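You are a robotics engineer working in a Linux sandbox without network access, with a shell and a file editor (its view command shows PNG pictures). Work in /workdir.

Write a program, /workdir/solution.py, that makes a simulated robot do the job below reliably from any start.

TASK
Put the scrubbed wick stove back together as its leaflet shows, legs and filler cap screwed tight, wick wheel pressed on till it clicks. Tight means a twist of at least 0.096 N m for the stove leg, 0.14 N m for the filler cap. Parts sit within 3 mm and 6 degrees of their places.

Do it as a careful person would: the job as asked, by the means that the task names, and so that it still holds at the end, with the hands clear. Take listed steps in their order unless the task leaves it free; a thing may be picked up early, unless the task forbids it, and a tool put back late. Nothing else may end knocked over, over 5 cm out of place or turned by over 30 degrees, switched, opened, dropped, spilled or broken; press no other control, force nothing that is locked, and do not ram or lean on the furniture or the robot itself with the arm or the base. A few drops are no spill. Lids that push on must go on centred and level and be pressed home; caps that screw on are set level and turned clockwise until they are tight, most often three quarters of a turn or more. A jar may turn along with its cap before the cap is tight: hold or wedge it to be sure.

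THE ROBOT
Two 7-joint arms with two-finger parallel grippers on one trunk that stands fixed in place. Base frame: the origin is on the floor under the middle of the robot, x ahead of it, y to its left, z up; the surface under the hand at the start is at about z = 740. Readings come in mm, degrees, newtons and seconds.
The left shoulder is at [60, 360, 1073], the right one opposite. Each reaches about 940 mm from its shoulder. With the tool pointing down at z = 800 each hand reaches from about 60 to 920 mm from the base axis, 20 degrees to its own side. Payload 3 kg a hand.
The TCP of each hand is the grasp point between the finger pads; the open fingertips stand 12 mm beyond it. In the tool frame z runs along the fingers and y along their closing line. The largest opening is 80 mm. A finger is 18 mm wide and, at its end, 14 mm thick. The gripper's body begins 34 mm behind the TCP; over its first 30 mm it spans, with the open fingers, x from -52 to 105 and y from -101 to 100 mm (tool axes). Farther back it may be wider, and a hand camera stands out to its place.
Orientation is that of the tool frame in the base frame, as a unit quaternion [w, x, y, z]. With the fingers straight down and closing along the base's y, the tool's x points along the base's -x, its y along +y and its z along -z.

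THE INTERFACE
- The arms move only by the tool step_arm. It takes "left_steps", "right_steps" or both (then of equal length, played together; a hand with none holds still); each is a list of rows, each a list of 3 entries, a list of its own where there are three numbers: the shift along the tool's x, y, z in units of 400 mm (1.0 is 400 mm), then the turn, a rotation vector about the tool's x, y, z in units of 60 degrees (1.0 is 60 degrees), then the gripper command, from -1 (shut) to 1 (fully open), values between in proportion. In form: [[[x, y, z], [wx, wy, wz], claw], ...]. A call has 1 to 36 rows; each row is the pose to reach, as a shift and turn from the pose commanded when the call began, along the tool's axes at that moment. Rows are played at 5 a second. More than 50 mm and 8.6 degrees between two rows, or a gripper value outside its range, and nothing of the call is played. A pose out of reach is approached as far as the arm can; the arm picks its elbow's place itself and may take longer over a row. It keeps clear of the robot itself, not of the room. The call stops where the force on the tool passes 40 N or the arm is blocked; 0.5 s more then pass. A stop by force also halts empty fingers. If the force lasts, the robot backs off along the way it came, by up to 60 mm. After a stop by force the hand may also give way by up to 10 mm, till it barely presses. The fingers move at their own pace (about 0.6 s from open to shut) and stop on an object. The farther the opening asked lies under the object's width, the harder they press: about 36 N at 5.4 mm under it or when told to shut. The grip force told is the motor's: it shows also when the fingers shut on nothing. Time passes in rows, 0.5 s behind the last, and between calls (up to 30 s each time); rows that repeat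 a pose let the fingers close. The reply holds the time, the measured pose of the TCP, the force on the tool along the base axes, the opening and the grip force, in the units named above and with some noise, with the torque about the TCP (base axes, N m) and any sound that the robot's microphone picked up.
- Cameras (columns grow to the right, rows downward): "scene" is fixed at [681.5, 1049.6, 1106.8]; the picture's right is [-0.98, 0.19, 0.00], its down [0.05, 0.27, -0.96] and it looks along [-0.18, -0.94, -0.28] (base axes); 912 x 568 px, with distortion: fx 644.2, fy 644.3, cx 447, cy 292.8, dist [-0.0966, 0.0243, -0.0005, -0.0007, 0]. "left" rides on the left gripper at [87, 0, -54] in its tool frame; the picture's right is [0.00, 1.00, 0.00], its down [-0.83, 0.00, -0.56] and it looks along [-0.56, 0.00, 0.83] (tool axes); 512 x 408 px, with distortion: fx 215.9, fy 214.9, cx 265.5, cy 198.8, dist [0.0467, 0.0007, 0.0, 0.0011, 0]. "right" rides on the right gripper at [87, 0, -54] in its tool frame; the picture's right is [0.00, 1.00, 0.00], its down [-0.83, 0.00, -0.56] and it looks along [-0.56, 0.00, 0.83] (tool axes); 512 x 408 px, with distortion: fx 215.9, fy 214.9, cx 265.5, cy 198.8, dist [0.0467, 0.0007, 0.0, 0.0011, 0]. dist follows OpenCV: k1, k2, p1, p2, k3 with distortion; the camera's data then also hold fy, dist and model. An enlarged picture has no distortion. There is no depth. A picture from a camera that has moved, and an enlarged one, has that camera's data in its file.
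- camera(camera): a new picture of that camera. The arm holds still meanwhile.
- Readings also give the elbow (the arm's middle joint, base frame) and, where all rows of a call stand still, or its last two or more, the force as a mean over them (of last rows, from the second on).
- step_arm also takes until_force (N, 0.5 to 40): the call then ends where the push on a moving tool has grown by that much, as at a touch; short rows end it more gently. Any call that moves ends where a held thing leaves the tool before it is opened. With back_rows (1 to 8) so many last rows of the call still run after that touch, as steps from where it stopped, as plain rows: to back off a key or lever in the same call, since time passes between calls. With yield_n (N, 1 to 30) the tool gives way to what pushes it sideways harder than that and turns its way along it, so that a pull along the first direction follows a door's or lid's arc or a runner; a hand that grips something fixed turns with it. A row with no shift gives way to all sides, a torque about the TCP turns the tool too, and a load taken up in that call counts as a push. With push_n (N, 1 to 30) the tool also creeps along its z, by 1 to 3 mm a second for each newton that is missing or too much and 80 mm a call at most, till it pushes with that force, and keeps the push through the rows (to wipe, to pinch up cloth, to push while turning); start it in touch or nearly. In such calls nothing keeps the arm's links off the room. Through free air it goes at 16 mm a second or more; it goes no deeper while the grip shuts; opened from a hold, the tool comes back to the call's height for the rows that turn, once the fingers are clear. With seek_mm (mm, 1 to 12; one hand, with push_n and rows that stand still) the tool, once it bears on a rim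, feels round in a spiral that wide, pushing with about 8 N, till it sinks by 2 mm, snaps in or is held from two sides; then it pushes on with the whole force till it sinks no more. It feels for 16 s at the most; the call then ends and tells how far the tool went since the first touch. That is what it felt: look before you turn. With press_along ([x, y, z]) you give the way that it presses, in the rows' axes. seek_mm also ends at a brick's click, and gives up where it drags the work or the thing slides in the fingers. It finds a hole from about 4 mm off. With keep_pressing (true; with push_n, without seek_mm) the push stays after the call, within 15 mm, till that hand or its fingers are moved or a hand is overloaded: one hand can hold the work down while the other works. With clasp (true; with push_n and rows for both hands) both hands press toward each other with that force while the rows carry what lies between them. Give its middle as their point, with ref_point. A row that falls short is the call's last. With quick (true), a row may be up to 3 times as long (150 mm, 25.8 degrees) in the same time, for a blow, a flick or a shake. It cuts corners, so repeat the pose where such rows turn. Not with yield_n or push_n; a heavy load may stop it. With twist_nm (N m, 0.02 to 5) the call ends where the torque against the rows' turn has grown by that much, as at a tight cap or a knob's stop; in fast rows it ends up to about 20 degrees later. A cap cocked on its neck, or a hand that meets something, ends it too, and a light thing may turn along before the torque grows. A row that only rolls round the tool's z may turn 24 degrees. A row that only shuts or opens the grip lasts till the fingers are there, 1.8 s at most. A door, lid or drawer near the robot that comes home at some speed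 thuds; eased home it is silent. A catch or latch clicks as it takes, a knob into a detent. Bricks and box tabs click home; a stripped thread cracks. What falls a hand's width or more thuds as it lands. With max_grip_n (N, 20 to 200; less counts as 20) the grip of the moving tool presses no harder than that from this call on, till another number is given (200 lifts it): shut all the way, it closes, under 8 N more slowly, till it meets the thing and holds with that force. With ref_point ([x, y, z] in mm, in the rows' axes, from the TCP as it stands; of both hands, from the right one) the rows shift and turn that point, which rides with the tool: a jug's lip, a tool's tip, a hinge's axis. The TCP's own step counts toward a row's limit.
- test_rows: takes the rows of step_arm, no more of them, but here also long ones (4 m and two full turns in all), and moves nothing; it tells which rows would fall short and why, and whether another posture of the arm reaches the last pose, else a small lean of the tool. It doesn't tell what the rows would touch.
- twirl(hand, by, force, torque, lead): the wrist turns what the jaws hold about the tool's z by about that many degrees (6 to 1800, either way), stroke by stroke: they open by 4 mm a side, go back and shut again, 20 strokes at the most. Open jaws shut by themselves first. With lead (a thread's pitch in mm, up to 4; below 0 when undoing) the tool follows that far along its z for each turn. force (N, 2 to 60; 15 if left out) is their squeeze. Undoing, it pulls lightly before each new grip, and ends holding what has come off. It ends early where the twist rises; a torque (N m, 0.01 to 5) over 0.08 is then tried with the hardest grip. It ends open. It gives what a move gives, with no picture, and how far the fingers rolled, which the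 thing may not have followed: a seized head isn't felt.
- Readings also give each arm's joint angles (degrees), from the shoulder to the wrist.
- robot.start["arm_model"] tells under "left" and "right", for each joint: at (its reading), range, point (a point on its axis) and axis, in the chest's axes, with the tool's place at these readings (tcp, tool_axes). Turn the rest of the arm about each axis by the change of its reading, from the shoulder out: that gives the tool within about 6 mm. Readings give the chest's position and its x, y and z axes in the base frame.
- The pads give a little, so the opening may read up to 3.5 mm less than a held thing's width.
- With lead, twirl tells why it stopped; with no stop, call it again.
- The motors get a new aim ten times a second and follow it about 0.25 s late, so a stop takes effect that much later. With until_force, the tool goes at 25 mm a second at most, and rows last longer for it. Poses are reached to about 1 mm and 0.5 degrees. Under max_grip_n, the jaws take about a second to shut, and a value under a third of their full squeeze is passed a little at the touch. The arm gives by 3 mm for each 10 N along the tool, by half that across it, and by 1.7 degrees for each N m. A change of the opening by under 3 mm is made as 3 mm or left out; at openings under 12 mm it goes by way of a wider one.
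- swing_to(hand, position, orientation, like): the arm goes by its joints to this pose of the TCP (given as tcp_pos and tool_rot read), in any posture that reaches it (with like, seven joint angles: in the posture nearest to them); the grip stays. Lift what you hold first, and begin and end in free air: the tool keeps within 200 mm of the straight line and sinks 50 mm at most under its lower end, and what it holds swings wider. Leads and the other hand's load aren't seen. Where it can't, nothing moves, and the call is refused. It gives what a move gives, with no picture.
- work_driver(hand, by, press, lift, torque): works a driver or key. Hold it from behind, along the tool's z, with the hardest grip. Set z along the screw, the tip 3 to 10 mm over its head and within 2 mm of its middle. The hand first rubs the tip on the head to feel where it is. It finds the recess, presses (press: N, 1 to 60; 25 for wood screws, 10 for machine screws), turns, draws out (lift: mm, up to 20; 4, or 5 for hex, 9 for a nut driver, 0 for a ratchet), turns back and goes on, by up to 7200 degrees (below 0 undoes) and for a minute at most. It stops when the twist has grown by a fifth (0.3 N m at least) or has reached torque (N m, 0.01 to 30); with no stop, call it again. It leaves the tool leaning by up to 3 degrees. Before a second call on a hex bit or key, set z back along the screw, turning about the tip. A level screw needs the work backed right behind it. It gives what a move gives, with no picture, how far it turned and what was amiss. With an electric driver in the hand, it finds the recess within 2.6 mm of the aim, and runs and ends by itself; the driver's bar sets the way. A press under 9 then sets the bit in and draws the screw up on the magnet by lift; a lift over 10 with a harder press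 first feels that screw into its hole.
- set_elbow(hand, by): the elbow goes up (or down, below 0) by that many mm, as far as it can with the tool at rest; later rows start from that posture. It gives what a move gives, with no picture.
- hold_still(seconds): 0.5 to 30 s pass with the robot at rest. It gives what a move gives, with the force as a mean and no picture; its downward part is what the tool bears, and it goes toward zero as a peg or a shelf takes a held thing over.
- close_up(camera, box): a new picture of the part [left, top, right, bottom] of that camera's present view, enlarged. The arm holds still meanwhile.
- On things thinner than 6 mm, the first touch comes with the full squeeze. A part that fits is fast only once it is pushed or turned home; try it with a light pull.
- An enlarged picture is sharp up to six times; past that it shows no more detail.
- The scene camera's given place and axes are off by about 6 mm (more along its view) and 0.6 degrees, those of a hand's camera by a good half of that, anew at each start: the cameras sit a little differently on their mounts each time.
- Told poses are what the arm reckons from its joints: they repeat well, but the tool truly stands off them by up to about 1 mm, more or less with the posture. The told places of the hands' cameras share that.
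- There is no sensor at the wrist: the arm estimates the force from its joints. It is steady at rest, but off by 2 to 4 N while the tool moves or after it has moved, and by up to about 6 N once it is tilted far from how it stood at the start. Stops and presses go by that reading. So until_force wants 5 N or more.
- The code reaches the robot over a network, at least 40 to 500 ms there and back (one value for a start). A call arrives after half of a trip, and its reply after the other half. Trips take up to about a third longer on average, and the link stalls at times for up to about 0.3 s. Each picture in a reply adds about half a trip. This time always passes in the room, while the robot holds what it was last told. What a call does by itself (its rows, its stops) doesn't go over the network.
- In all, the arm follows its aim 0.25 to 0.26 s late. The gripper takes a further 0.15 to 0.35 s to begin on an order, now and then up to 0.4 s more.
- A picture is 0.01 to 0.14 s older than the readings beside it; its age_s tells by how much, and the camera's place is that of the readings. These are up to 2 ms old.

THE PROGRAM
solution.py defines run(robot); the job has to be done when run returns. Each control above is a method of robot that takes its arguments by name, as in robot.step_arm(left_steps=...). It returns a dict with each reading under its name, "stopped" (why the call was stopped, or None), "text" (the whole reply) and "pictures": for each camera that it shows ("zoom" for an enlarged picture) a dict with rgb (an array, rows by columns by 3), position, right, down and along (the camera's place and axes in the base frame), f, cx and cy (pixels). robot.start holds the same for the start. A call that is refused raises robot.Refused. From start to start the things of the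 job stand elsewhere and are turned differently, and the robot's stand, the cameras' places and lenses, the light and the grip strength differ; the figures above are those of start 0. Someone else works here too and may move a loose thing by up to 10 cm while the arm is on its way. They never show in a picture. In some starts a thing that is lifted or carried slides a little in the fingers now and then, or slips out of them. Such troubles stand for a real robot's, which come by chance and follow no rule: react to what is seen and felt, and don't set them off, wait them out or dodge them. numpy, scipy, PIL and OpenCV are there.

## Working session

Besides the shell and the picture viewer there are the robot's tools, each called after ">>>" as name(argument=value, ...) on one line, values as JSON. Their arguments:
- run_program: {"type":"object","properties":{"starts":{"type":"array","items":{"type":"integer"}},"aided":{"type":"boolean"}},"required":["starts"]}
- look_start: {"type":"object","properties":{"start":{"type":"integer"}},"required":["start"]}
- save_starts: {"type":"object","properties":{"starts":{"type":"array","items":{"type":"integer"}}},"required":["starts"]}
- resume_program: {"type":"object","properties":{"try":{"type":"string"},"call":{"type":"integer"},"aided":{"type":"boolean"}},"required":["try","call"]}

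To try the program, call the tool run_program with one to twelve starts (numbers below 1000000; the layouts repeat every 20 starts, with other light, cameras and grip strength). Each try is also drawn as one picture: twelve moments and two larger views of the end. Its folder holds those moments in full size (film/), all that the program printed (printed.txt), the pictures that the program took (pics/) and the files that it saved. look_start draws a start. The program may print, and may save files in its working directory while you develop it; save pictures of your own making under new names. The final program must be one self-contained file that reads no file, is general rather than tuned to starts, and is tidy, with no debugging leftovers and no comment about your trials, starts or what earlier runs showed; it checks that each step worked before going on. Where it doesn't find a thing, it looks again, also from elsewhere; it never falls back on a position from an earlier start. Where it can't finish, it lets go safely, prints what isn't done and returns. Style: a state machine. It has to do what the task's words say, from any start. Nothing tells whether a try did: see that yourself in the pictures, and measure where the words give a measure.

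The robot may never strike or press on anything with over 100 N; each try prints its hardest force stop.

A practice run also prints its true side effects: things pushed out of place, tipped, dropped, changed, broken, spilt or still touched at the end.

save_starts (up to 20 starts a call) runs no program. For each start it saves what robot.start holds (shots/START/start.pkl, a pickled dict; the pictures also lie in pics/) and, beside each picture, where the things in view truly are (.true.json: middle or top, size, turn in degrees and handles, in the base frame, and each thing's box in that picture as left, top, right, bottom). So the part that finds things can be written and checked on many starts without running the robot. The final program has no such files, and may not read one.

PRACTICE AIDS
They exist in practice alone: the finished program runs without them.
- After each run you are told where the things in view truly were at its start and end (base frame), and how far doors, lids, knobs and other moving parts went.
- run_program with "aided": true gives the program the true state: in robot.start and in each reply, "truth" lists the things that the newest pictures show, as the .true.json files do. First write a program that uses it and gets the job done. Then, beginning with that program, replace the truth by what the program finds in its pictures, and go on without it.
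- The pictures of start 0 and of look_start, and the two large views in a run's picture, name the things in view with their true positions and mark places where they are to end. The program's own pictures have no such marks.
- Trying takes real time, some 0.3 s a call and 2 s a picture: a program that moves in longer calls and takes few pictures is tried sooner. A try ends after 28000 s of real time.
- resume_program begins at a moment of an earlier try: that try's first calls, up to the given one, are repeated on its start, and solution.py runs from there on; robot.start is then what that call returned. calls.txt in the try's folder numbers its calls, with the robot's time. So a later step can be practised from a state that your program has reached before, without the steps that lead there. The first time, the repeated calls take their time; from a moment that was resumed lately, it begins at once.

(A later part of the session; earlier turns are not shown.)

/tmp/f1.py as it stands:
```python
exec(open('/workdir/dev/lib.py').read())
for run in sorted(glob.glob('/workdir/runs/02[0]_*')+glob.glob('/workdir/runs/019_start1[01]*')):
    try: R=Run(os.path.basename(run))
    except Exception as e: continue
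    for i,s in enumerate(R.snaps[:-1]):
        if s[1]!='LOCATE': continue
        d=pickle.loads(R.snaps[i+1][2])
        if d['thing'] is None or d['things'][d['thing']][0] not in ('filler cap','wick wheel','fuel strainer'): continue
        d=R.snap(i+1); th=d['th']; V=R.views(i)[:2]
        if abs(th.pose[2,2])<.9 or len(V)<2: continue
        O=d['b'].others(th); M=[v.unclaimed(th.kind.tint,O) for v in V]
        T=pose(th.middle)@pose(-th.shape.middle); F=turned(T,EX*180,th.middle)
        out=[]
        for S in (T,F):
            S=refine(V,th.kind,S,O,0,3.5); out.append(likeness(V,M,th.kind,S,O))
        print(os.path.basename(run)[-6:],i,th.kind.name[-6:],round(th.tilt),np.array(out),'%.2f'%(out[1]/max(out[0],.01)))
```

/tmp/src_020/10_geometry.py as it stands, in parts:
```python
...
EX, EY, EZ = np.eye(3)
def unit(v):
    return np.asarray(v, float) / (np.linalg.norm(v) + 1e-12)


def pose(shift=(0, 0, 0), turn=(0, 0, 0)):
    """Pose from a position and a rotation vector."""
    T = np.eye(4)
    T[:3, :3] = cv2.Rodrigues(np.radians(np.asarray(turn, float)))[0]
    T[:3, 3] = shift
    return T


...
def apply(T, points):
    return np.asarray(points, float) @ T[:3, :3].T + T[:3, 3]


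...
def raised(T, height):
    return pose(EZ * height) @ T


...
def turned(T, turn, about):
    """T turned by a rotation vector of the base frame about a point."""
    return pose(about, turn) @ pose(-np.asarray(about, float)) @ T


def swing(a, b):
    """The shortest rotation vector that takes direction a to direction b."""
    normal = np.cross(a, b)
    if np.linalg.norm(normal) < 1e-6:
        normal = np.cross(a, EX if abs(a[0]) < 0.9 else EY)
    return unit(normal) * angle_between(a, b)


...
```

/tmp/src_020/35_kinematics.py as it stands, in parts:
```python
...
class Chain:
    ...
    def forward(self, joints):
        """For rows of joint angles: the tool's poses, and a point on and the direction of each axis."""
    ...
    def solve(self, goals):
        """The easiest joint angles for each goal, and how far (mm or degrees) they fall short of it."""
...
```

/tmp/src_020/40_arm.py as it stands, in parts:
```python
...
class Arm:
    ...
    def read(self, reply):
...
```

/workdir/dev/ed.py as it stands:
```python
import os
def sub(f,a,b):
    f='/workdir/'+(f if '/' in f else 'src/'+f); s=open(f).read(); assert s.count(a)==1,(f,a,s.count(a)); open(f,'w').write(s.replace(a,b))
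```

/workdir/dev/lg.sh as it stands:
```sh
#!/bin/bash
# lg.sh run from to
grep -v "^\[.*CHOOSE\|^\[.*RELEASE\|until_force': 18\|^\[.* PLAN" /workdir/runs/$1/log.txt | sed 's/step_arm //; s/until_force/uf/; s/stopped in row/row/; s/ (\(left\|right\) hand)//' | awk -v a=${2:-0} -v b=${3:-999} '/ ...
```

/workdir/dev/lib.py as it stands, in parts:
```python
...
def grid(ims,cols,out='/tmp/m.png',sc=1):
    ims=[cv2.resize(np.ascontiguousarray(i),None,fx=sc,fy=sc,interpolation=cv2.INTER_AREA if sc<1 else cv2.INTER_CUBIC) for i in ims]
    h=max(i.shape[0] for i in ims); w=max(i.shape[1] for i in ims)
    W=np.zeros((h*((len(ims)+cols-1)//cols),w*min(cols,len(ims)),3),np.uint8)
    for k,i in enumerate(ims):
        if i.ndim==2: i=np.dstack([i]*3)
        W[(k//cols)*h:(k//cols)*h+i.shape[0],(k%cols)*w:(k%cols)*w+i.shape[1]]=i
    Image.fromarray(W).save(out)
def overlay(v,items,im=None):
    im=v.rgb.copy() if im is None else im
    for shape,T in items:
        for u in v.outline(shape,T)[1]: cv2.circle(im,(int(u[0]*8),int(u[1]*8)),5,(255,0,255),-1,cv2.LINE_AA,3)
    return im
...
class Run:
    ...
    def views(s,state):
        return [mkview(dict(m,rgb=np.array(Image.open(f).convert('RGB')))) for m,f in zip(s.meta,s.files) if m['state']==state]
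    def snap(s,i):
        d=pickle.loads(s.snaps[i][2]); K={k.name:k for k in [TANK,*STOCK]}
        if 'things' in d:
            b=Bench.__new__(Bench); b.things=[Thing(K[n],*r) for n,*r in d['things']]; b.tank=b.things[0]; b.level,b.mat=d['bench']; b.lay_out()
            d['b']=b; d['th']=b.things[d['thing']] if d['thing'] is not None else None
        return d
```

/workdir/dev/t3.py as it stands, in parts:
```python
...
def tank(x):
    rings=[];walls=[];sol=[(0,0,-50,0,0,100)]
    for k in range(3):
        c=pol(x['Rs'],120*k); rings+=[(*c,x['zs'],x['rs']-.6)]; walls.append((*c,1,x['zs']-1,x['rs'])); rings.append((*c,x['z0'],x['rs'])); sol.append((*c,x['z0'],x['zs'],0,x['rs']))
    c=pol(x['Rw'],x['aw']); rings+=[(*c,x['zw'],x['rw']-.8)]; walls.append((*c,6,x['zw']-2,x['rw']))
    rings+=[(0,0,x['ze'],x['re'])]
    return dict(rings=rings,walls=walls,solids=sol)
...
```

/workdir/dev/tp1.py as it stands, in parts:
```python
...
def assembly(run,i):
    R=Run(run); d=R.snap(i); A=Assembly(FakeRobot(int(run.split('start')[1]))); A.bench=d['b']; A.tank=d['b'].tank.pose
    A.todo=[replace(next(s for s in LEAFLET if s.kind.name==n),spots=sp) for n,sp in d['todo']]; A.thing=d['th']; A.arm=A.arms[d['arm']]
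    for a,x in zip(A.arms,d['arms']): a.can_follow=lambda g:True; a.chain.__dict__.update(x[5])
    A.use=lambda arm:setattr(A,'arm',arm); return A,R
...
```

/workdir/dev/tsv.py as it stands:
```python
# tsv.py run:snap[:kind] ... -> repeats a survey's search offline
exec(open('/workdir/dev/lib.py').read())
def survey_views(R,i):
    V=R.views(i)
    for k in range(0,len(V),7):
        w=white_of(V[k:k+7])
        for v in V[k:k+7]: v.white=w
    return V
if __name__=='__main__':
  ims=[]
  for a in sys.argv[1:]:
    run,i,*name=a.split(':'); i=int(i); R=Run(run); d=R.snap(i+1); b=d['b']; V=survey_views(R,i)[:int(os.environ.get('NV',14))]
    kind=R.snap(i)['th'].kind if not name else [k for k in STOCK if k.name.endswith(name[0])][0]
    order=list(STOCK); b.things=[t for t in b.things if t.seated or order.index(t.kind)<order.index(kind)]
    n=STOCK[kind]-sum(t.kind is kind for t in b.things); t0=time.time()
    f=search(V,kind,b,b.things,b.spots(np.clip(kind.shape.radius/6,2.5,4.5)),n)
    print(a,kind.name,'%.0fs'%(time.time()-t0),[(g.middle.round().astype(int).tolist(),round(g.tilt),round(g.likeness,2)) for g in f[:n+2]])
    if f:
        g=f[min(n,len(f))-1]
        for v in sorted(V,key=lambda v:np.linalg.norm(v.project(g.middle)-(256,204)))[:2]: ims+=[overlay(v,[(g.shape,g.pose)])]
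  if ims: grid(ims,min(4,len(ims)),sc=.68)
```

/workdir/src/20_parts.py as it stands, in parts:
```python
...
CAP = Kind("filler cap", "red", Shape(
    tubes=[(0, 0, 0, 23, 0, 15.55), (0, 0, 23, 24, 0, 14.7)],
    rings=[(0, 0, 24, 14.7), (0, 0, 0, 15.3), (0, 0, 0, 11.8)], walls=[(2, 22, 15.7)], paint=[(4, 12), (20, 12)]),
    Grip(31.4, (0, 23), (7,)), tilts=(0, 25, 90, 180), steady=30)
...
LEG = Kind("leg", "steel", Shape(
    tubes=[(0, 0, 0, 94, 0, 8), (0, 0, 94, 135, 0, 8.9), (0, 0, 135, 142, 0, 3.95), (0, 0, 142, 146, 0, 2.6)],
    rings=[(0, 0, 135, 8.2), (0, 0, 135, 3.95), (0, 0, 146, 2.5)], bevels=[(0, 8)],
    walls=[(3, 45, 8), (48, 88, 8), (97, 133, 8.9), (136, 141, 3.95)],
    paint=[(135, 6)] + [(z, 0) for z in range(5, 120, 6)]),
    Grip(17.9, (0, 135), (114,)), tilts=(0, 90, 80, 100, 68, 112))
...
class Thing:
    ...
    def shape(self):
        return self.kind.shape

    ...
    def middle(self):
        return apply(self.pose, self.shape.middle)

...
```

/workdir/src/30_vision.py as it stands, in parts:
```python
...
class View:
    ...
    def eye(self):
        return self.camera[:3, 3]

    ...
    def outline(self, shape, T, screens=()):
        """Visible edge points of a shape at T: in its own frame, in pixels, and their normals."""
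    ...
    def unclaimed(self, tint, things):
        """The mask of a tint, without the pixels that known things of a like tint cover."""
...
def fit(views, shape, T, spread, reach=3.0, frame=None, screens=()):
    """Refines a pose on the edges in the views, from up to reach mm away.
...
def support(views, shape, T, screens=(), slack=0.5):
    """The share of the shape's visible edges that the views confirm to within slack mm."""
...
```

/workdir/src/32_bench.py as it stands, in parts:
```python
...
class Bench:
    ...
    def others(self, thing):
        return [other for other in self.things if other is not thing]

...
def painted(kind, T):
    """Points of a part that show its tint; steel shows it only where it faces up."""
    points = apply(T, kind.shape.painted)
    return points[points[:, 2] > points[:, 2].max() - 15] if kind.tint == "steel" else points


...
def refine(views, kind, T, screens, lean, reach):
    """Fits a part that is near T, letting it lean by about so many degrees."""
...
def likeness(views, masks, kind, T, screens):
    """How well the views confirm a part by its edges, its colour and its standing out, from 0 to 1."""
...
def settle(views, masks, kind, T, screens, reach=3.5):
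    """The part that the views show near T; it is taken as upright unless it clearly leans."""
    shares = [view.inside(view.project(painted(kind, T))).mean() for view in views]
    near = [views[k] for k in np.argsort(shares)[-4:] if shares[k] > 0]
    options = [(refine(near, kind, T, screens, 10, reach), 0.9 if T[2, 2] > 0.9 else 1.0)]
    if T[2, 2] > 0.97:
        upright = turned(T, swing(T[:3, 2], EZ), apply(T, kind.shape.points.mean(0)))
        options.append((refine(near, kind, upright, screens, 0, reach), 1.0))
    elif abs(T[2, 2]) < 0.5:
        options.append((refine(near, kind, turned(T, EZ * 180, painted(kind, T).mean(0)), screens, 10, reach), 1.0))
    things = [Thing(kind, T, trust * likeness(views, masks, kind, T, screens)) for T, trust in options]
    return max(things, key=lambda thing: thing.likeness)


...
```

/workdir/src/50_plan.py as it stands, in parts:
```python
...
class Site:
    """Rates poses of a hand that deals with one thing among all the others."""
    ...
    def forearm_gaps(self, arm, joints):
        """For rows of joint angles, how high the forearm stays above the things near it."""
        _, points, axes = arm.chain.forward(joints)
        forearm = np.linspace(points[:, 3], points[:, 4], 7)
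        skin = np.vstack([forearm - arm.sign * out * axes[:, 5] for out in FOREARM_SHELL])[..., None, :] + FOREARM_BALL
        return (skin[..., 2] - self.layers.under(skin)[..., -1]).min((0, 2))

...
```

```bash
cd /workdir && python - <<'E'
exec(open('dev/ed.py').read())
sub('20_parts.py','''    tubes=[(0, 0, 0, 23, 0, 15.55), (0, 0, 23, 24, 0, 14.7)],
    rings=[(0, 0, 24, 14.7), (0, 0, 0, 15.3), (0, 0, 0, 11.8)], walls=[(2, 22, 15.7)], paint=[(4, 12), (20, 12)]),''','''    tubes=[(0, 0, 0, 3, 11.7, 15.55), (0, 0, 3, 23, 0, 15.55), (0, 0, 23, 24, 0, 14.7)],
    rings=[(0, 0, 24, 14.7), (0, 0, 0, 15.85), (0, 0, 1.2, 11.8)], walls=[(2, 22, 15.7)], paint=[(4, 12), (20, 12)]),''')
sub('32_bench.py','''    if T[2, 2] > 0.97:
        upright = turned(T, swing(T[:3, 2], EZ), apply(T, kind.shape.points.mean(0)))
        options.append((refine(near, kind, upright, screens, 0, reach), 1.0))
    elif abs(T[2, 2]) < 0.5:
        options.append((refine(near, kind, turned(T, EZ * 180, painted(kind, T).mean(0)), screens, 10, reach), 1.0))
''','''    if T[2, 2] > 0.97:
        upright = turned(T, swing(T[:3, 2], EZ), apply(T, kind.shape.points.mean(0)))
        options.append((refine(near, kind, upright, screens, 0, reach), 1.0))
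    if abs(T[2, 2]) < 0.5 or 180 in kind.tilts:
        reverse = T @ turned(np.eye(4), EX * 180, kind.shape.painted.mean(0))
        options.append((refine(near, kind, reverse, screens, 10, reach), 0.9 if reverse[2, 2] > 0.9 else 1.0))
''')
E
python /tmp/f1.py | grep cap | sed 's/tart//' | paste - - - | cut -c1-200; python dev/tplan.py "['019_start110']" | head -20
```

```text
art102 20 er cap 0 [0.95 0.64] 0.68	art104 20 er cap 0 [0.91 0.63] 0.69	art106 26 er cap 0 [0.94 0.69] 0.73
art109 20 er cap 0 [0.93 0.69] 0.74	art109 26 er cap 0 [0.95 0.69] 0.73	art110 31 er cap 0 [0.91 0.63] 0.70
art112 5 er cap 0 [0.95 0.69] 0.73	art112 11 er cap 0 [0.96 0.7 ] 0.73	art112 31 er cap 0 [0.93 0.67] 0.72
art115 20 er cap 0 [0.92 0.67] 0.73	art119 20 er cap 0 [0.93 0.66] 0.71	22 34 er cap 0 [0.94 0.71] 0.75
22 47 er cap 0 [0.87 0.97] 1.12	22 60 er cap 0 [0.87 0.97] 1.13	22 73 er cap 0 [0.88 0.99] 1.13
24 33 er cap 0 [0.93 0.64] 0.69	29 40 er cap 0 [0.95 0.65] 0.68	29 47 er cap 0 [0.84 0.97] 1.14
29 60 er cap 0 [0.88 0.97] 1.10	29 73 er cap 0 [0.86 0.97] 1.12	31 40 er cap 0 [0.95 0.64] 0.67
33 34 er cap 0 [0.93 0.63] 0.68	33 47 er cap 0 [0.94 0.68] 0.72	34 30 er cap 0 [0.86 0.61] 0.71
34 37 er cap 0 [0.82 0.95] 1.15	34 50 er cap 0 [0.77 0.97] 1.26	34 63 er cap 0 [0.79 0.96] 1.22
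36 54 er cap 0 [0.93 0.6 ] 0.65	37 33 er cap 0 [0.95 0.71] 0.75	37 39 er cap 0 [0.94 0.68] 0.73
38 40 er cap 24 [0.45 0.48] 1.07	38 47 er cap 176 [0.88 0.66] 0.75	38 59 er cap 0 [0.92 0.69] 0.75
45 35 er cap 0 [0.95 0.65] 0.69		
== 019_start110 [555.  46.] [[-114.0, -440.0], [243.0, 440.0]]
  clear leg
  leg            l0.78 [494. 352. 822.] tilt   0 l cost 12.2 yaw  -40> -40 lean  0> 0 crowd 0.0 0.0 REST [611. 216.] 0.7s
  postponed leg [611. 216. 823.] None
  wick holder    l0.82 [545. 507. 745.] tilt  92 l cost 17.0 yaw   91> -70 lean 32>60 crowd 0.0 0.5  0.4s
  pot stand      l0.87 [ 789. -310.  764.] tilt   0 r cost  4.0 yaw   67>  60 lean  0> 0 crowd 0.0 0.0  0.3s
```

```bash
cd /workdir && W=190 dev/lg.sh 020_start26 26 37; cat > /tmp/p12.py <<'E'
exec(open('/workdir/dev/lib.py').read())
# last-look / in-hand pictures with the believed pose
ims=[]
for a in sys.argv[1:]:
    run,i=a.split(':'); i=int(i); R=Run(run if '_' in run else os.environ.get('RUN','020')+'_start'+run); d=R.snap(i); th=d['th']; O=d['b'].others(th)
    for v in R.views(i)[:1]:
        seen=fit([v],th.shape,th.pose,(1.5,1.5,0,0,0,0),2.5,pose(th.middle),O)
        print(a,R.snaps[i][1],th.kind.name,th.middle,round(th.tilt),'support',support([v],th.shape,seen,O,.8),len(v.outline(th.shape,seen,O)[0]))
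        g=((v.rgb/255.)**.6*255).astype(np.uint8); ims+=[g,overlay(v,[(th.shape,seen)],g.copy())]
grid(ims,4,sc=.68)
E
python /tmp/p12.py 26:31 26:37
```

```text
[27] #182 t395 r1476 VERIFY fuel strainer
    stove True [0.64 0.52] yaw -0.41 support 0.99
    sits [-83.39   0.05  53.96] tilt 0.0 support 0.95 CHOOSE
[29] #187 t408 r1489 LOCATE wick wheel
    at [568.44 168.52 758.99] by [ 0.3   0.52 -0.36] tilt 0.0 like 0.85 8s
    left cost 9.3 yaw -130>-130 lean 15>15 home True -> PICK
[31] #192 t415 r1498 PICK wick wheel
  !!!! the wick wheel has moved
[32] #195 t426 r1508 RECOVER wick wheel
    #197 {'uf': 25} p[567.6, 169.4, 856.4] F[-0.1, 1.6, -0.9] w41.9 
[33] #197 t432 r1513 SURVEY 
    #213 set_elbow {'hand': 'left', 'by': 7.92} p[449.2, 412.6, 1280.9] F[0.0, 1.3, 0.8] w79.9 
    stove True [0.5  0.95] yaw -0.11 support 0.92
    p plate [615, 416, 755] 0 l0.87; jacket [640, 224, 797] 0 l0.78; t stand [642, -423, 764] 0 l0.93;  trough [446, -205, 760] 0 l0.94;  sleeve [715, 123, 784] 0 l0.73;  sleeve [745, -38, 7
[35] #230 t523 r1842 LOCATE wick wheel
    at [568.55 168.44 758.99] by [0.31 0.57 0.27] tilt 0.0 like 0.81 8s
    left cost 9.4 yaw -139>-140 lean 15>15 home True -> PICK
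[37] #235 t531 r1851 PICK wick wheel
  !!!! the wick wheel has moved
26:31 PICK wick wheel [568.44 168.52 758.99] 0 support 0.0 0
26:37 PICK wick wheel [568.55 168.44 758.99] 0 support 0.0 0
```

View /tmp/m.png

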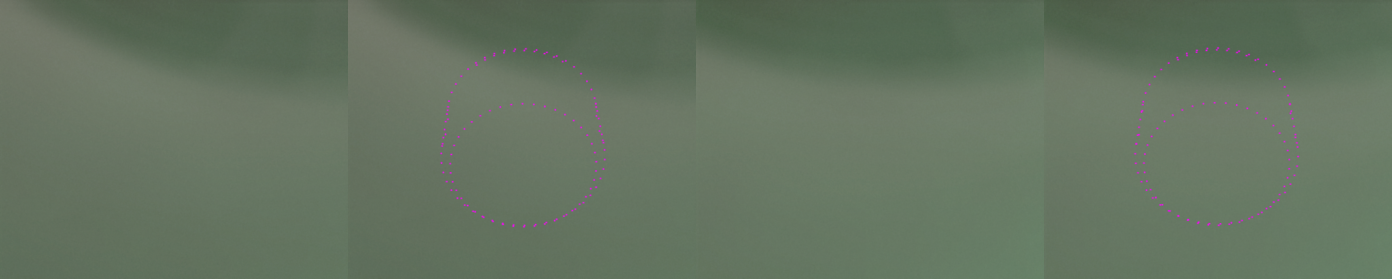

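```bash
cd /workdir && W=230 dev/lg.sh 020_start26 57 63; n=$(grep '^\[61\]' runs/020_start26/log.txt | sed 's/.*#\([0-9]*\) .*/\1/'); awk -v n=$n '$1>=n-1 && $1<=n+6' runs/020_start26/all.txt | cut -c1-330; python - <<'E'
exec(open('/workdir/dev/lib.py').read())
d=Run('020_start26').snap(61); print(d['b'].mat, d['b'].tank.pose[:3,3]); m=d['move']; print(m['grasp'])
E
W=200 dev/lg.sh 020_start31 155 166
```

```text
[57] #364 t872 r2481 SURVEY 
  !!!! GIVE UP wick wheel
[59] #365 t878 r2487 LOCATE filler cap
    #369 set_elbow {'hand': 'right', 'by': 12.8} p[421.9, -469.6, 936.8] F[1.0, 2.2, -0.9] w79.9 
    at [ 403.31 -456.71  757.12] by [-0.64 -0.2   0.24] tilt 26.5 like 0.98 12s
    right cost 11.4 yaw 92>90 lean 27>0 home True -> PICK
[61] #371 t889 r2499 PICK filler cap
    #375 {'uf': 12} p[404.5, -458.7, 808.3] F[-0.7, 0.5, 1.3] w41.0 the right wrist leant on something, up to 24 N | stops so far: 1 | row 3: the arm was blocked
  !!!! row 3: the arm was blocked; the commanded pose is now the measured one
[62] #375 t911 r2519 RECOVER filler cap
    #376 {} p[404.6, -458.7, 808.3] F[-0.7, 0.6, 1.4] w47.0 the right wrist leant on something, up to 14 N | stops so far: 1
    #377 {'uf': 25} p[404.4, -459.3, 868.5] F[0.5, 0.1, -0.3] w47.0 the right wrist leant on something, up to 15 N | stops so far: 1
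[63] #377 t916 r2524 SURVEY 
    #378 {} p[554.8, -36.2, 1169.7] F[-0.7, 2.0, -2.1] w79.9 stops so far: 1
    #379 {'uf': 12} p[554.1, -35.2, 1083.4] F[-1.1, 1.1, 2.2] w79.9 stops so far: 1
    #381 {} p[573.6, -206.1, 1083.4] F[1.2, 2.7, -1.0] w79.9 stops so far: 1
    #383 {} p[553.8, -375.5, 1083.6] F[-0.4, 2.6, 1.0] w79.9 stops so far: 1
    #385 {} p[583.5, -485.7, 1170.1] F[-0.1, 0.3, 0.7] w79.9 stops so far: 1
    #386 {'uf': 12} p[583.6, -484.8, 1083.4] F[-0.1, 1.7, 2.3] w79.9 stops so far: 1
    #388 {} p[694.4, -345.7, 1168.9] F[-0.8, 2.0, 1.6] w79.9 stops so far: 1
    #389 {'uf': 12} p[693.7, -346.1, 1083.8] F[-0.8, -0.2, 2.1] w79.9 stops so far: 1
    #391 {} p[693.0, -154.8, 1083.5] F[-1.5, 0.9, -0.3] w79.9 stops so far: 1
    #392 set_elbow {'hand': 'right', 'by': 10.22} p[693.0, -154.7, 1083.9] F[-1.2, 2.7, 1.1] w79.9 stops so far: 1
    #394 {} p[676.3, 13.8, 1082.7] F[-0.7, 1.9, -1.8] w79.9 stops so far: 1
    #396 {} p[450.5, -426.4, 1279.5] F[-0.1, 1.8, 1.5] w79.9 stops so far: 1
    #397 {} p[548.3, 25.3, 1092.2] F[-1.0, 0.2, 0.2] w79.7 stops so far: 1
    #399 {} p[567.3, 196.4, 1091.2] F[-0.6, -0.4, 0.5] w79.7 stops so far: 1
    #401 {} p[547.6, 364.9, 1091.8] F[-0.9, -1.9, 1.3] w79.7 stops so far: 1
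    #403 {} p[578.3, 484.9, 1091.5] F[-0.6, -1.3, 0.8] w79.7 stops so far: 1
    #405 {} p[687.1, 334.2, 1092.8] F[-1.8, 0.4, 1.6] w79.7 stops so far: 1
    #407 {} p[688.4, 145.8, 1091.2] F[-0.1, 1.1, 2.3] w79.7 stops so far: 1
    #409 {} p[672.2, -24.8, 1092.1] F[-0.6, 1.3, 1.1] w79.7 stops so far: 1
    stove True [-0.06  0.18] yaw -0.01 support 0.90
    p plate [615, 416, 756] 0 l0.87; jacket [639, 225, 798] 0 l0.75; t stand [642, -423, 764] 0 l0.93;  trough [446, -205, 761] 0 l0.93;  sleeve [715, 124, 785] 0 l0.71;  sleeve [744, -37, 783] 0 l0.75; preader [495, -382, 761] 0 
    #411 {} p[448.5, 414.5, 1278.7] F[-0.7, -0.1, 1.2] w79.7 stops so far: 1
372 step_arm right 16 {} t 894.2 real 2503 [404.3, -459.4, 1169.7] [-1.1, -0.1, 0.7] [0.12, -0.16, 0.04] 41.0 [-14.5, -29.8, -11.6, 133.4, 17.7, 88.1, -118.1] None
373 step_arm right 36 {'until_force': 12} t 902.1 real 2511 [404.2, -459.4, 991.4] [-0.3, 0.2, 2.7] [0.05, 0.01, 0.01] 41.0 [-12.1, -20.1, -14.3, 151.7, 21.4, 62.0, -129.3] None
374 step_arm right 36 {'until_force': 12} t 910.1 real 2518 [402.4, -459.7, 811.7] [-0.6, 1.4, 2.1] [-0.16, -0.13, -0.07] 41.0 [-8.0, 9.3, -13.6, 152.9, 45.2, 38.5, -153.7] None
375 step_arm right 3 {'until_force': 12} t 911.3 real 2519 [404.5, -458.7, 808.3] [-0.7, 0.5, 1.3] [-0.03, -0.12, 0.09] 41.0 [-8.2, 10.2, -13.2, 152.5, 46.5, 38.2, -155.2] stopped in row 3 (right hand): the arm was blocked; the commanded pose is now the measured one
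376 step_arm right 4 {} t 913.0 real 2521 [404.6, -458.7, 808.3] [-0.7, 0.6, 1.4] [-0.04, -0.12, 0.1] 47.0 [-8.2, 10.2, -13.2, 152.5, 46.4, 38.2, -155.2] None
377 step_arm right 14 {'until_force': 25} t 916.5 real 2524 [404.4, -459.3, 868.5] [0.5, 0.1, -0.3] [0.02, -0.08, 0.03] 47.0 [-8.5, -1.7, -15.2, 154.9, 34.8, 44.1, -144.4] None
[[ 390. -445.]
 [ 749.  434.]] [505.44  -5.08 749.44]
[[   0.02   -1.     -0.01  403.4 ]
 [  -0.89   -0.03    0.45 -459.84]
 [  -0.45    0.     -0.89  763.39]
 [   0.      0.      0.      1.  ]]
[155] #814 t2023 r4575 RECOVER leg
[156] #815 t2025 r4576 SURVEY 
    #817 set_elbow {'hand': 'left', 'by': 14.94} p[433.1, 98.7, 1089.1] F[0.3, 0.8, 0.1] w80.1 
    stove True [-0.37 -0.67] yaw -0.28 support 0.90
    p plate [579, 372, 756] 0 l0.90; jacket [572, -196, 797] 0 l0.81; t stand [582, -401, 765] 0 l0.91;  sleeve [692, 171, 785] 0 l0.82;  sleeve [613, -35, 784] 0 l0.70; preader [422, -328, 761] 0 l0.
[158] #848 t2107 r4986 LOCATE leg
    at [453.53 258.01 759.31] by [-8.6   5.08 -8.16] tilt 90.5 like 0.72 15s
    right cost 24.0 yaw 143>140 lean 31>60 home False -> PICK
[160] #854 t2122 r5008 PICK leg
    #856 set_elbow {'hand': 'right', 'by': 17.42} p[410.2, 290.8, 994.5] F[-1.0, 0.2, -3.2] w28.3 
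    last look [-0.56 -0.95  0.  ] width 15.0 joints [ 66.  62.   4.  63. -36.  68. -58.]
[161] #864 t2148 r5047 CARRY leg
    #868 in hand: shift [ 0.18 -0.97  0.25] turn [ 0.89  0.03 -0.  ] support 0.68
[162] #868 t2167 r5087 SEAT leg
    #870 {'uf': 12} p[516.2, 201.5, 888.2] F[5.9, -3.1, -4.1] w14.7 row 5: touch
  !!!! the right hand met something
[163] #870 t2171 r5100 RECOVER leg
[164] #870 t2171 r5100 CARRY leg
    #874 in hand: shift [-2.52 -0.34  6.01] turn [0.03 1.23 0.  ] support 0.64
[165] #874 t2187 r5134 SEAT leg
    #877 in hand: shift [ 0.9  -0.19 -1.04] turn [ 0.21  0.6  -0.  ] support 0.63
    #879 {'uf': 7} p[409.2, 291.6, 776.7] F[-3.9, 0.1, -3.0] w14.7 
    left 1.4 side [0.15 0.19] F [-3.9  0.1 -3. ]
```

```bash
cd /workdir && python - <<'E'
exec(open('/workdir/dev/tp1.py').read().split("if __name__=='__main__':\n  for a in sys.argv[1:]:\n    run,i,*name=a.split(':'); i=int(i); A,R")[0])
A,R=assembly('020_start26',61); arm=A.arms[1]; d=R.snap(61); g=d['move']['grasp']
for j in (np.array([[-8.2, 10.2, -13.2, 152.5, 46.5, 38.2, -155.2]]),arm.chain.solve([g])[0],arm.chain.solve([raised(g,45)])[0]):
    T,p,a=arm.chain.forward(j); print(j,T[0,:3,3]); print(p[0,3:].round(),a[0,5])
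    print('gap',Site(A.bench,A.thing).forearm_gaps(arm,j))
E
grep -l "leant" runs/0*/log.txt; grep -h "leant" runs/01[7-9]*/log.txt runs/020*/log.txt | grep -o "the [a-z ]* leant on [a-z ]*" | sort | uniq -c
```

```text
[[  -8.2   10.2  -13.2  152.5   46.5   38.2 -155.2]] [ 404.75 -459.03  808.02]
[[ 191. -398. 1370.]
 [ 367. -481. 1029.]
 [ 367. -481. 1029.]
 [ 405. -504.  898.]] [0.9  0.4  0.19]
gap [247.3]
[[ -29.68   18.76    8.17  150.45   46.64   30.47 -157.68]] [ 403.4  -459.84  763.39]
[[ 221. -438. 1346.]
 [ 370. -480.  985.]
 [ 370. -480.  985.]
 [ 404. -504.  853.]] [0.92 0.36 0.17]
gap [202.6]
[[ -24.58    9.7     2.35  153.     42.54   36.57 -152.5 ]] [ 403.4  -459.84  808.39]
[[ 184. -413. 1370.]
 [ 363. -484. 1028.]
 [ 363. -484. 1028.]
 [ 404. -504.  898.]] [0.88 0.44 0.21]
gap [247.64]
runs/017_start8/log.txt
runs/019_start110/log.txt
runs/020_start26/log.txt
      2 the left forearm leant on something
      5 the right forearm leant on something
     17 the right wrist leant on something
```

```bash
cd /workdir && ls runs/020_start26 runs/020_start26/film | head -30; grep -h "leant" runs/019_start110/log.txt | cut -c1-250; python - <<'E'
exec(open('/workdir/dev/lib.py').read())
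R=Run('020_start26'); V=R.views(63)
im=np.array(Image.open('/workdir/shots/6/pics/000_scene.png').convert('RGB'))
grid([im[:,200:800]]+[V[2].rgb,V[3].rgb],3,sc=.8)
E
```

```text
runs/020_start26:
all.txt
calls.txt
film
film.png
log.txt
meta.pkl
pics
printed.txt
solution.py

runs/020_start26/film:
00_0s.png
01_79s.png
02_176s.png
03_387s.png
04_786s.png
05_1142s.png
06_1568s.png
07_1956s.png
08_2722s.png
09_3727s.png
10_4130s.png
11_4712s.png
    #491 step_arm {'until_force': 12} p[790.2, 48.3, 818.1] F[-0.5, 0.5, -0.5] w67.0 the left forearm leant on something, up to 5 N
    #492 step_arm {} p[789.8, 48.0, 818.3] F[-0.1, 0.1, 2.2] w55.5 the left forearm leant on something, up to 7 N
```

View /tmp/m.png

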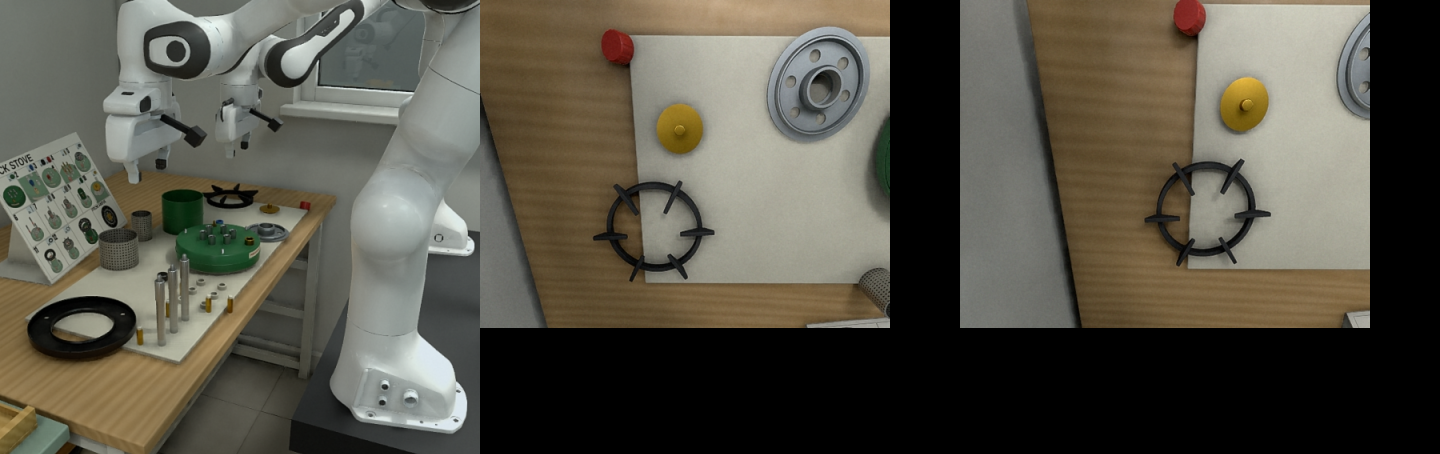

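```bash
cd /workdir && awk '$1>=865 && $1<=873' runs/020_start31/all.txt | cut -c1-260; grep -n "met something" runs/020_start31/log.txt | head; W=200 dev/lg.sh 020_start31 170 182 | grep -v "^    p plate\|stove"; python - <<'E'
exec(open('/workdir/dev/lib.py').read())
R=Run('020_start31'); V=R.views(161)+R.views(164); d=R.snap(162); print(d['move']['target'],[ (t.kind.name,t.middle.round()) for t in d['b'].things if np.linalg.norm(t.middle[:2]-(516,201))<170])
grid([v.rgb for v in V],3,sc=.8)
E
```

```text
865 step_arm right 23 {} t 2153.3 real 5059 [516.1, 201.1, 1048.6] [4.5, -1.1, -4.5] [0.53, 0.62, 0.33] 15.0 [17.5, 46.1, 31.0, 70.6, 37.5, 81.3, -108.4] None
866 step_arm right 36 {'until_force': 12} t 2161.1 real 5074 [515.2, 201.8, 958.5] [4.0, -2.5, -2.7] [0.45, 0.68, 0.26] 15.0 [18.0, 52.2, 30.3, 73.0, 36.5, 75.9, -114.4] None
867 step_arm right 28 {'until_force': 12} t 2167.4 real 5086 [517.4, 201.5, 892.4] [3.6, -3.9, -3.7] [0.57, 0.51, 0.18] 15.0 [18.7, 58.0, 29.6, 72.3, 35.6, 72.0, -118.3] None
869 step_arm right 2 {'until_force': 12} t 2168.8 real 5090 [516.1, 201.4, 891.8] [5.0, -4.0, -3.6] [0.57, 0.42, 0.23] 15.0 [19.2, 58.9, 29.4, 70.7, 34.8, 73.9, -117.4] None
870 step_arm right 5 {'until_force': 12} t 2170.7 real 5100 [516.2, 201.5, 888.2] [5.9, -3.1, -4.1] [0.56, 0.6, 0.32] 14.7 [19.5, 59.5, 29.3, 69.8, 34.1, 74.3, -117.5] stopped in row 5 (right hand): the force on the tool changed by as much as was asked; the co
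871 step_arm right 20 {} t 2175.3 real 5112 [409.8, 291.7, 1048.6] [-1.0, 1.3, -2.1] [-0.16, -0.14, -0.05] 14.7 [66.1, 47.0, 6.4, 53.1, -33.1, 91.5, -69.4] None
872 step_arm right 36 {'until_force': 12} t 2183.2 real 5126 [410.4, 290.8, 868.9] [-3.0, 1.3, -3.0] [-0.36, -0.53, 0.22] 14.7 [64.9, 55.5, 6.0, 63.7, -35.4, 74.8, -60.3] None
873 step_arm right 17 {'until_force': 12} t 2187.2 real 5132 [409.3, 291.3, 789.4] [-2.3, 2.1, -2.1] [-0.3, -0.31, 0.17] 14.7 [65.2, 63.7, 5.3, 60.6, -36.4, 70.3, -57.8] None
464:  !!!! the right hand met something
484:  !!!! the right hand met something
[170] #895 t2239 r5221 CARRY leg
    #899 in hand: shift [-7.67  0.29  9.38] turn [-0.49 -0.02  0.  ] support 0.69
[171] #899 t2259 r5264 SEAT leg
    #901 {'uf': 12} p[527.6, 193.8, 889.6] F[5.8, -2.6, -2.1] w14.3 row 5: touch
  !!!! the right hand met something
[172] #901 t2263 r5283 RECOVER leg
[173] #901 t2263 r5283 CARRY leg
    #906 in hand: shift [-5.76 -1.1   6.76] turn [0.59 0.03 0.  ] support 0.62
[174] #906 t2291 r5318 SEAT leg
    #909 in hand: shift [ 0.21  0.04 -0.24] turn [-0.09  0.09  0.  ] support 0.63
    #911 {'uf': 7} p[396.2, 291.2, 787.6] F[-2.7, 1.8, -3.4] w14.3 
    left -0.8 side [-0.44 -0.59] F [-2.7  1.8 -3.4]
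[176] #913 t2302 r5329 LOCATE leg
    at [452.2  252.65 754.87] by [ 13.06  -6.53 -14.53] tilt 88.2 like 0.70 12s
[178] #917 t2310 r5341 FINISH leg
    #919 set_elbow {'hand': 'right', 'by': 20.92} p[454.4, -424.9, 1279.1] F[-0.2, -1.3, -1.8] w79.4 
END 2318.3 5347
[[ -0.77  -0.64   0.   510.  ]
 [  0.64  -0.77   0.   206.  ]
 [  0.     0.     1.   750.34]
 [  0.     0.     0.     1.  ]] [('leg', array([411.,  73., 875.])), ('leg', array([512., 207., 838.])), ('socket on the mat', array([432., 144., 755.])), ('socket on the mat', array([380., 236., 754.])), ('socket on the mat', array([380., 190., 754.])), ('socket on the mat', array([380., 144., 755.])), ('socket on the mat', array([432., 190., 755.])), ('socket on the mat', array([432., 236., 755.]))]
```

View /tmp/m.png

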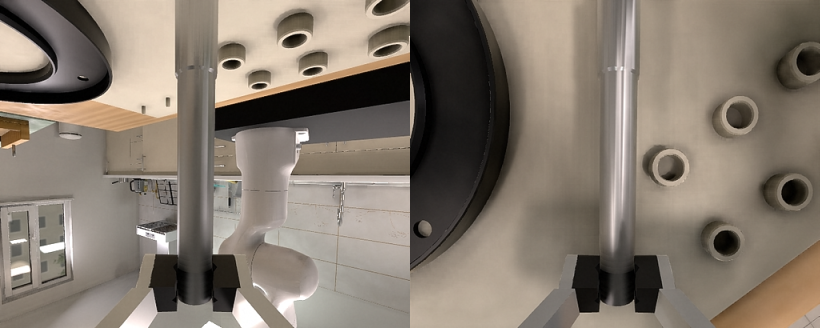

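```bash
cd /workdir && cat > /tmp/f3.py <<'E'
exec(open('/workdir/dev/lib.py').read())
ims=[]
for run in sorted(glob.glob('/workdir/runs/02[0-9]_*')+glob.glob('/workdir/runs/019_start109')):
    try: R=Run(os.path.basename(run))
    except Exception as e: continue
    for i,s in enumerate(R.snaps[:-1]):
        if s[1]!='LOCATE': continue
        d=pickle.loads(R.snaps[i+1][2])
        if d['thing'] is None or d['things'][d['thing']][0]!='leg' or abs(d['things'][d['thing']][1][2,2])>.7: continue
        d=R.snap(i+1); th=d['th']; V=R.views(i)[:2]
        if len(V)<2: continue
        O=d['b'].others(th); M=[v.unclaimed(th.kind.tint,O) for v in V]; out=[]
        for F in (th.pose,th.pose@turned(np.eye(4),EX*180,EZ*67.5)):
            o=[]
            for dz in (-12,-6,0,6,12):
                S=refine(V,LEG,F@pose(EZ*dz),O,10,3.5); o.append((likeness(V,M,LEG,S,O),support(V,LEG.shape,S,O,.4)))
            out.append(np.array(o).T.round(2))
        print(os.path.basename(run)[-5:],i,th.middle.round(),round(th.tilt),'%.2f'%th.likeness,'|',out[0][0],out[1][0],'|',out[0][1].max(),out[1][1].max(),R.snaps[i+1][1])
        ims.append(overlay(V[0],[(LEG.shape,th.pose)]))
grid(ims[:12],4,sc=.7)
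E
python /tmp/f3.py
```

```text
art22 182 [470. 111. 767.] 98 0.87 | [0.73 0.75 0.93 0.77 0.73] [0.62 0.6  0.67 0.43 0.46] | 0.91 0.67 PLAN
art31 158 [454. 258. 759.] 91 0.72 | [0.67 0.7  0.74 0.53 0.51] [0.54 0.57 0.6  0.58 0.53] | 0.65 0.53 PLAN
art31 167 [439. 259. 769.] 100 0.65 | [0.73 0.59 0.56 0.51 0.46] [0.54 0.57 0.6  0.57 0.53] | 0.65 0.54 PLAN
art31 176 [452. 253. 755.] 88 0.70 | [0.6  0.67 0.71 0.7  0.62] [0.58 0.53 0.64 0.61 0.48] | 0.68 0.59 PLAN
art33 178 [ 449. -644.  770.] 109 0.36 | [0.22 0.22 0.24 0.26 0.25] [0.18 0.16 0.14 0.12 0.11] | 0.18 0.13 RECOVER
art33 182 [507. 281. 759.] 89 0.92 | [0.68 0.68 0.92 0.63 0.53] [0.63 0.58 0.58 0.45 0.45] | 0.86 0.62 PLAN
art33 193 [506. 281. 759.] 89 0.87 | [0.58 0.63 0.88 0.61 0.56] [0.56 0.56 0.65 0.49 0.46] | 0.97 0.67 PLAN
art36 188 [ 772. -691.  768.] 112 0.45 | [0.28 0.35 0.37 0.36 0.39] [0.33 0.28 0.31 0.33 0.33] | 0.37 0.31 RECOVER
art36 192 [393. 496. 771.] 111 0.50 | [0. 0. 0. 0. 0.] [0. 0. 0. 0. 0.] | 0.25 0.17 RECOVER
art36 196 [ 809. -691.  759.] 102 0.40 | [0.24 0.25 0.26 0.28 0.27] [0.2  0.19 0.19 0.2  0.21] | 0.28 0.25 RECOVER
art36 200 [391. 404. 758.] 80 0.50 | [0. 0. 0. 0. 0.] [0. 0. 0. 0. 0.] | 0.24 0.3 RECOVER
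```

View /tmp/m.png

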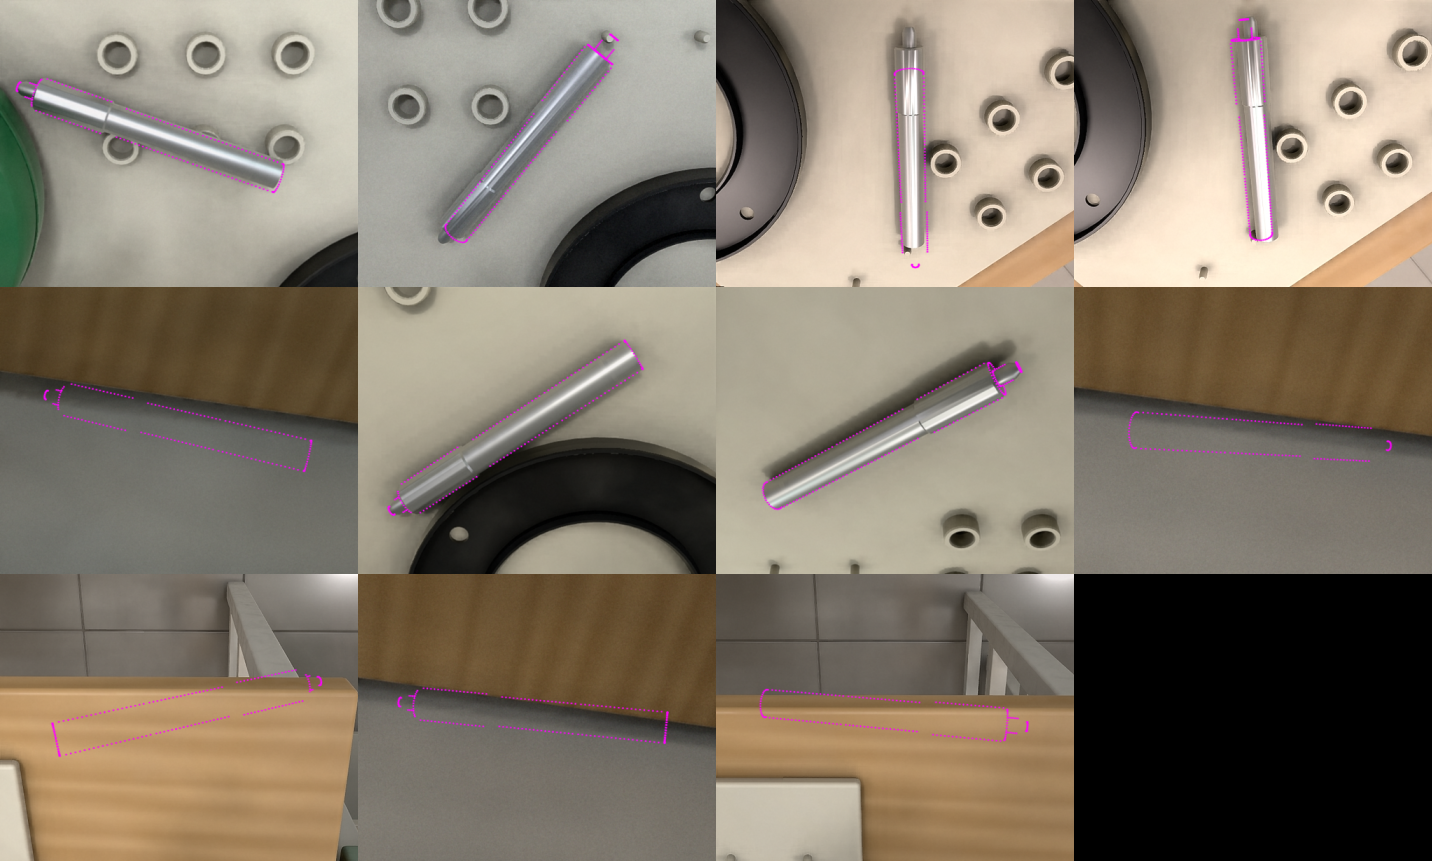

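```bash
cd /workdir && cat > /tmp/f4.py <<'E'
exec(open('/workdir/dev/lib.py').read())
R=Run('020_start31'); i=158; d=R.snap(i+1); th=d['th']; V=R.views(i)[:2]; O=d['b'].others(th); M=[v.unclaimed('steel',O) for v in V]
F=th.pose@turned(np.eye(4),EX*180,EZ*67.5); best=[]
side=unit(np.cross(EZ,F[:3,2]))
for dz in (-8,-4,0,4,8):
  for ds in (-3,0,3):
    for yaw in (-2,0,2):
        S=refine(V,LEG,turned(pose(side*ds)@F@pose(EZ*dz),EZ*yaw,th.middle),O,0,2.5); best.append((likeness(V,M,LEG,S,O),dz,ds,yaw,S))
best.sort(key=lambda b:-b[0]); print([(round(b[0],2),*b[1:4]) for b in best[:8]]); S=best[0][4]; print(apply(S,LEG.shape.middle),S[:3,2],th.middle,th.pose[:3,2],[support([v],LEG.shape,S,O,.9) for v in V])
grid([V[0].rgb,overlay(V[0],[(LEG.shape,S)]),V[1].rgb,overlay(V[1],[(LEG.shape,S)])],2,sc=1.2)
E
python /tmp/f4.py
```

```text
[(0.89, 0, -3, -2), (0.76, -4, -3, -2), (0.74, -8, -3, -2), (0.72, 0, -3, 0), (0.69, 4, -3, -2), (0.63, -8, -3, 0), (0.63, 8, -3, -2), (0.62, 0, 0, 0)]
[460.65 249.33 758.22] [ 0.78 -0.63  0.01] [453.53 258.01 759.31] [-0.8   0.6  -0.01] [np.float32(0.9131806), np.float32(0.97142375)]
```

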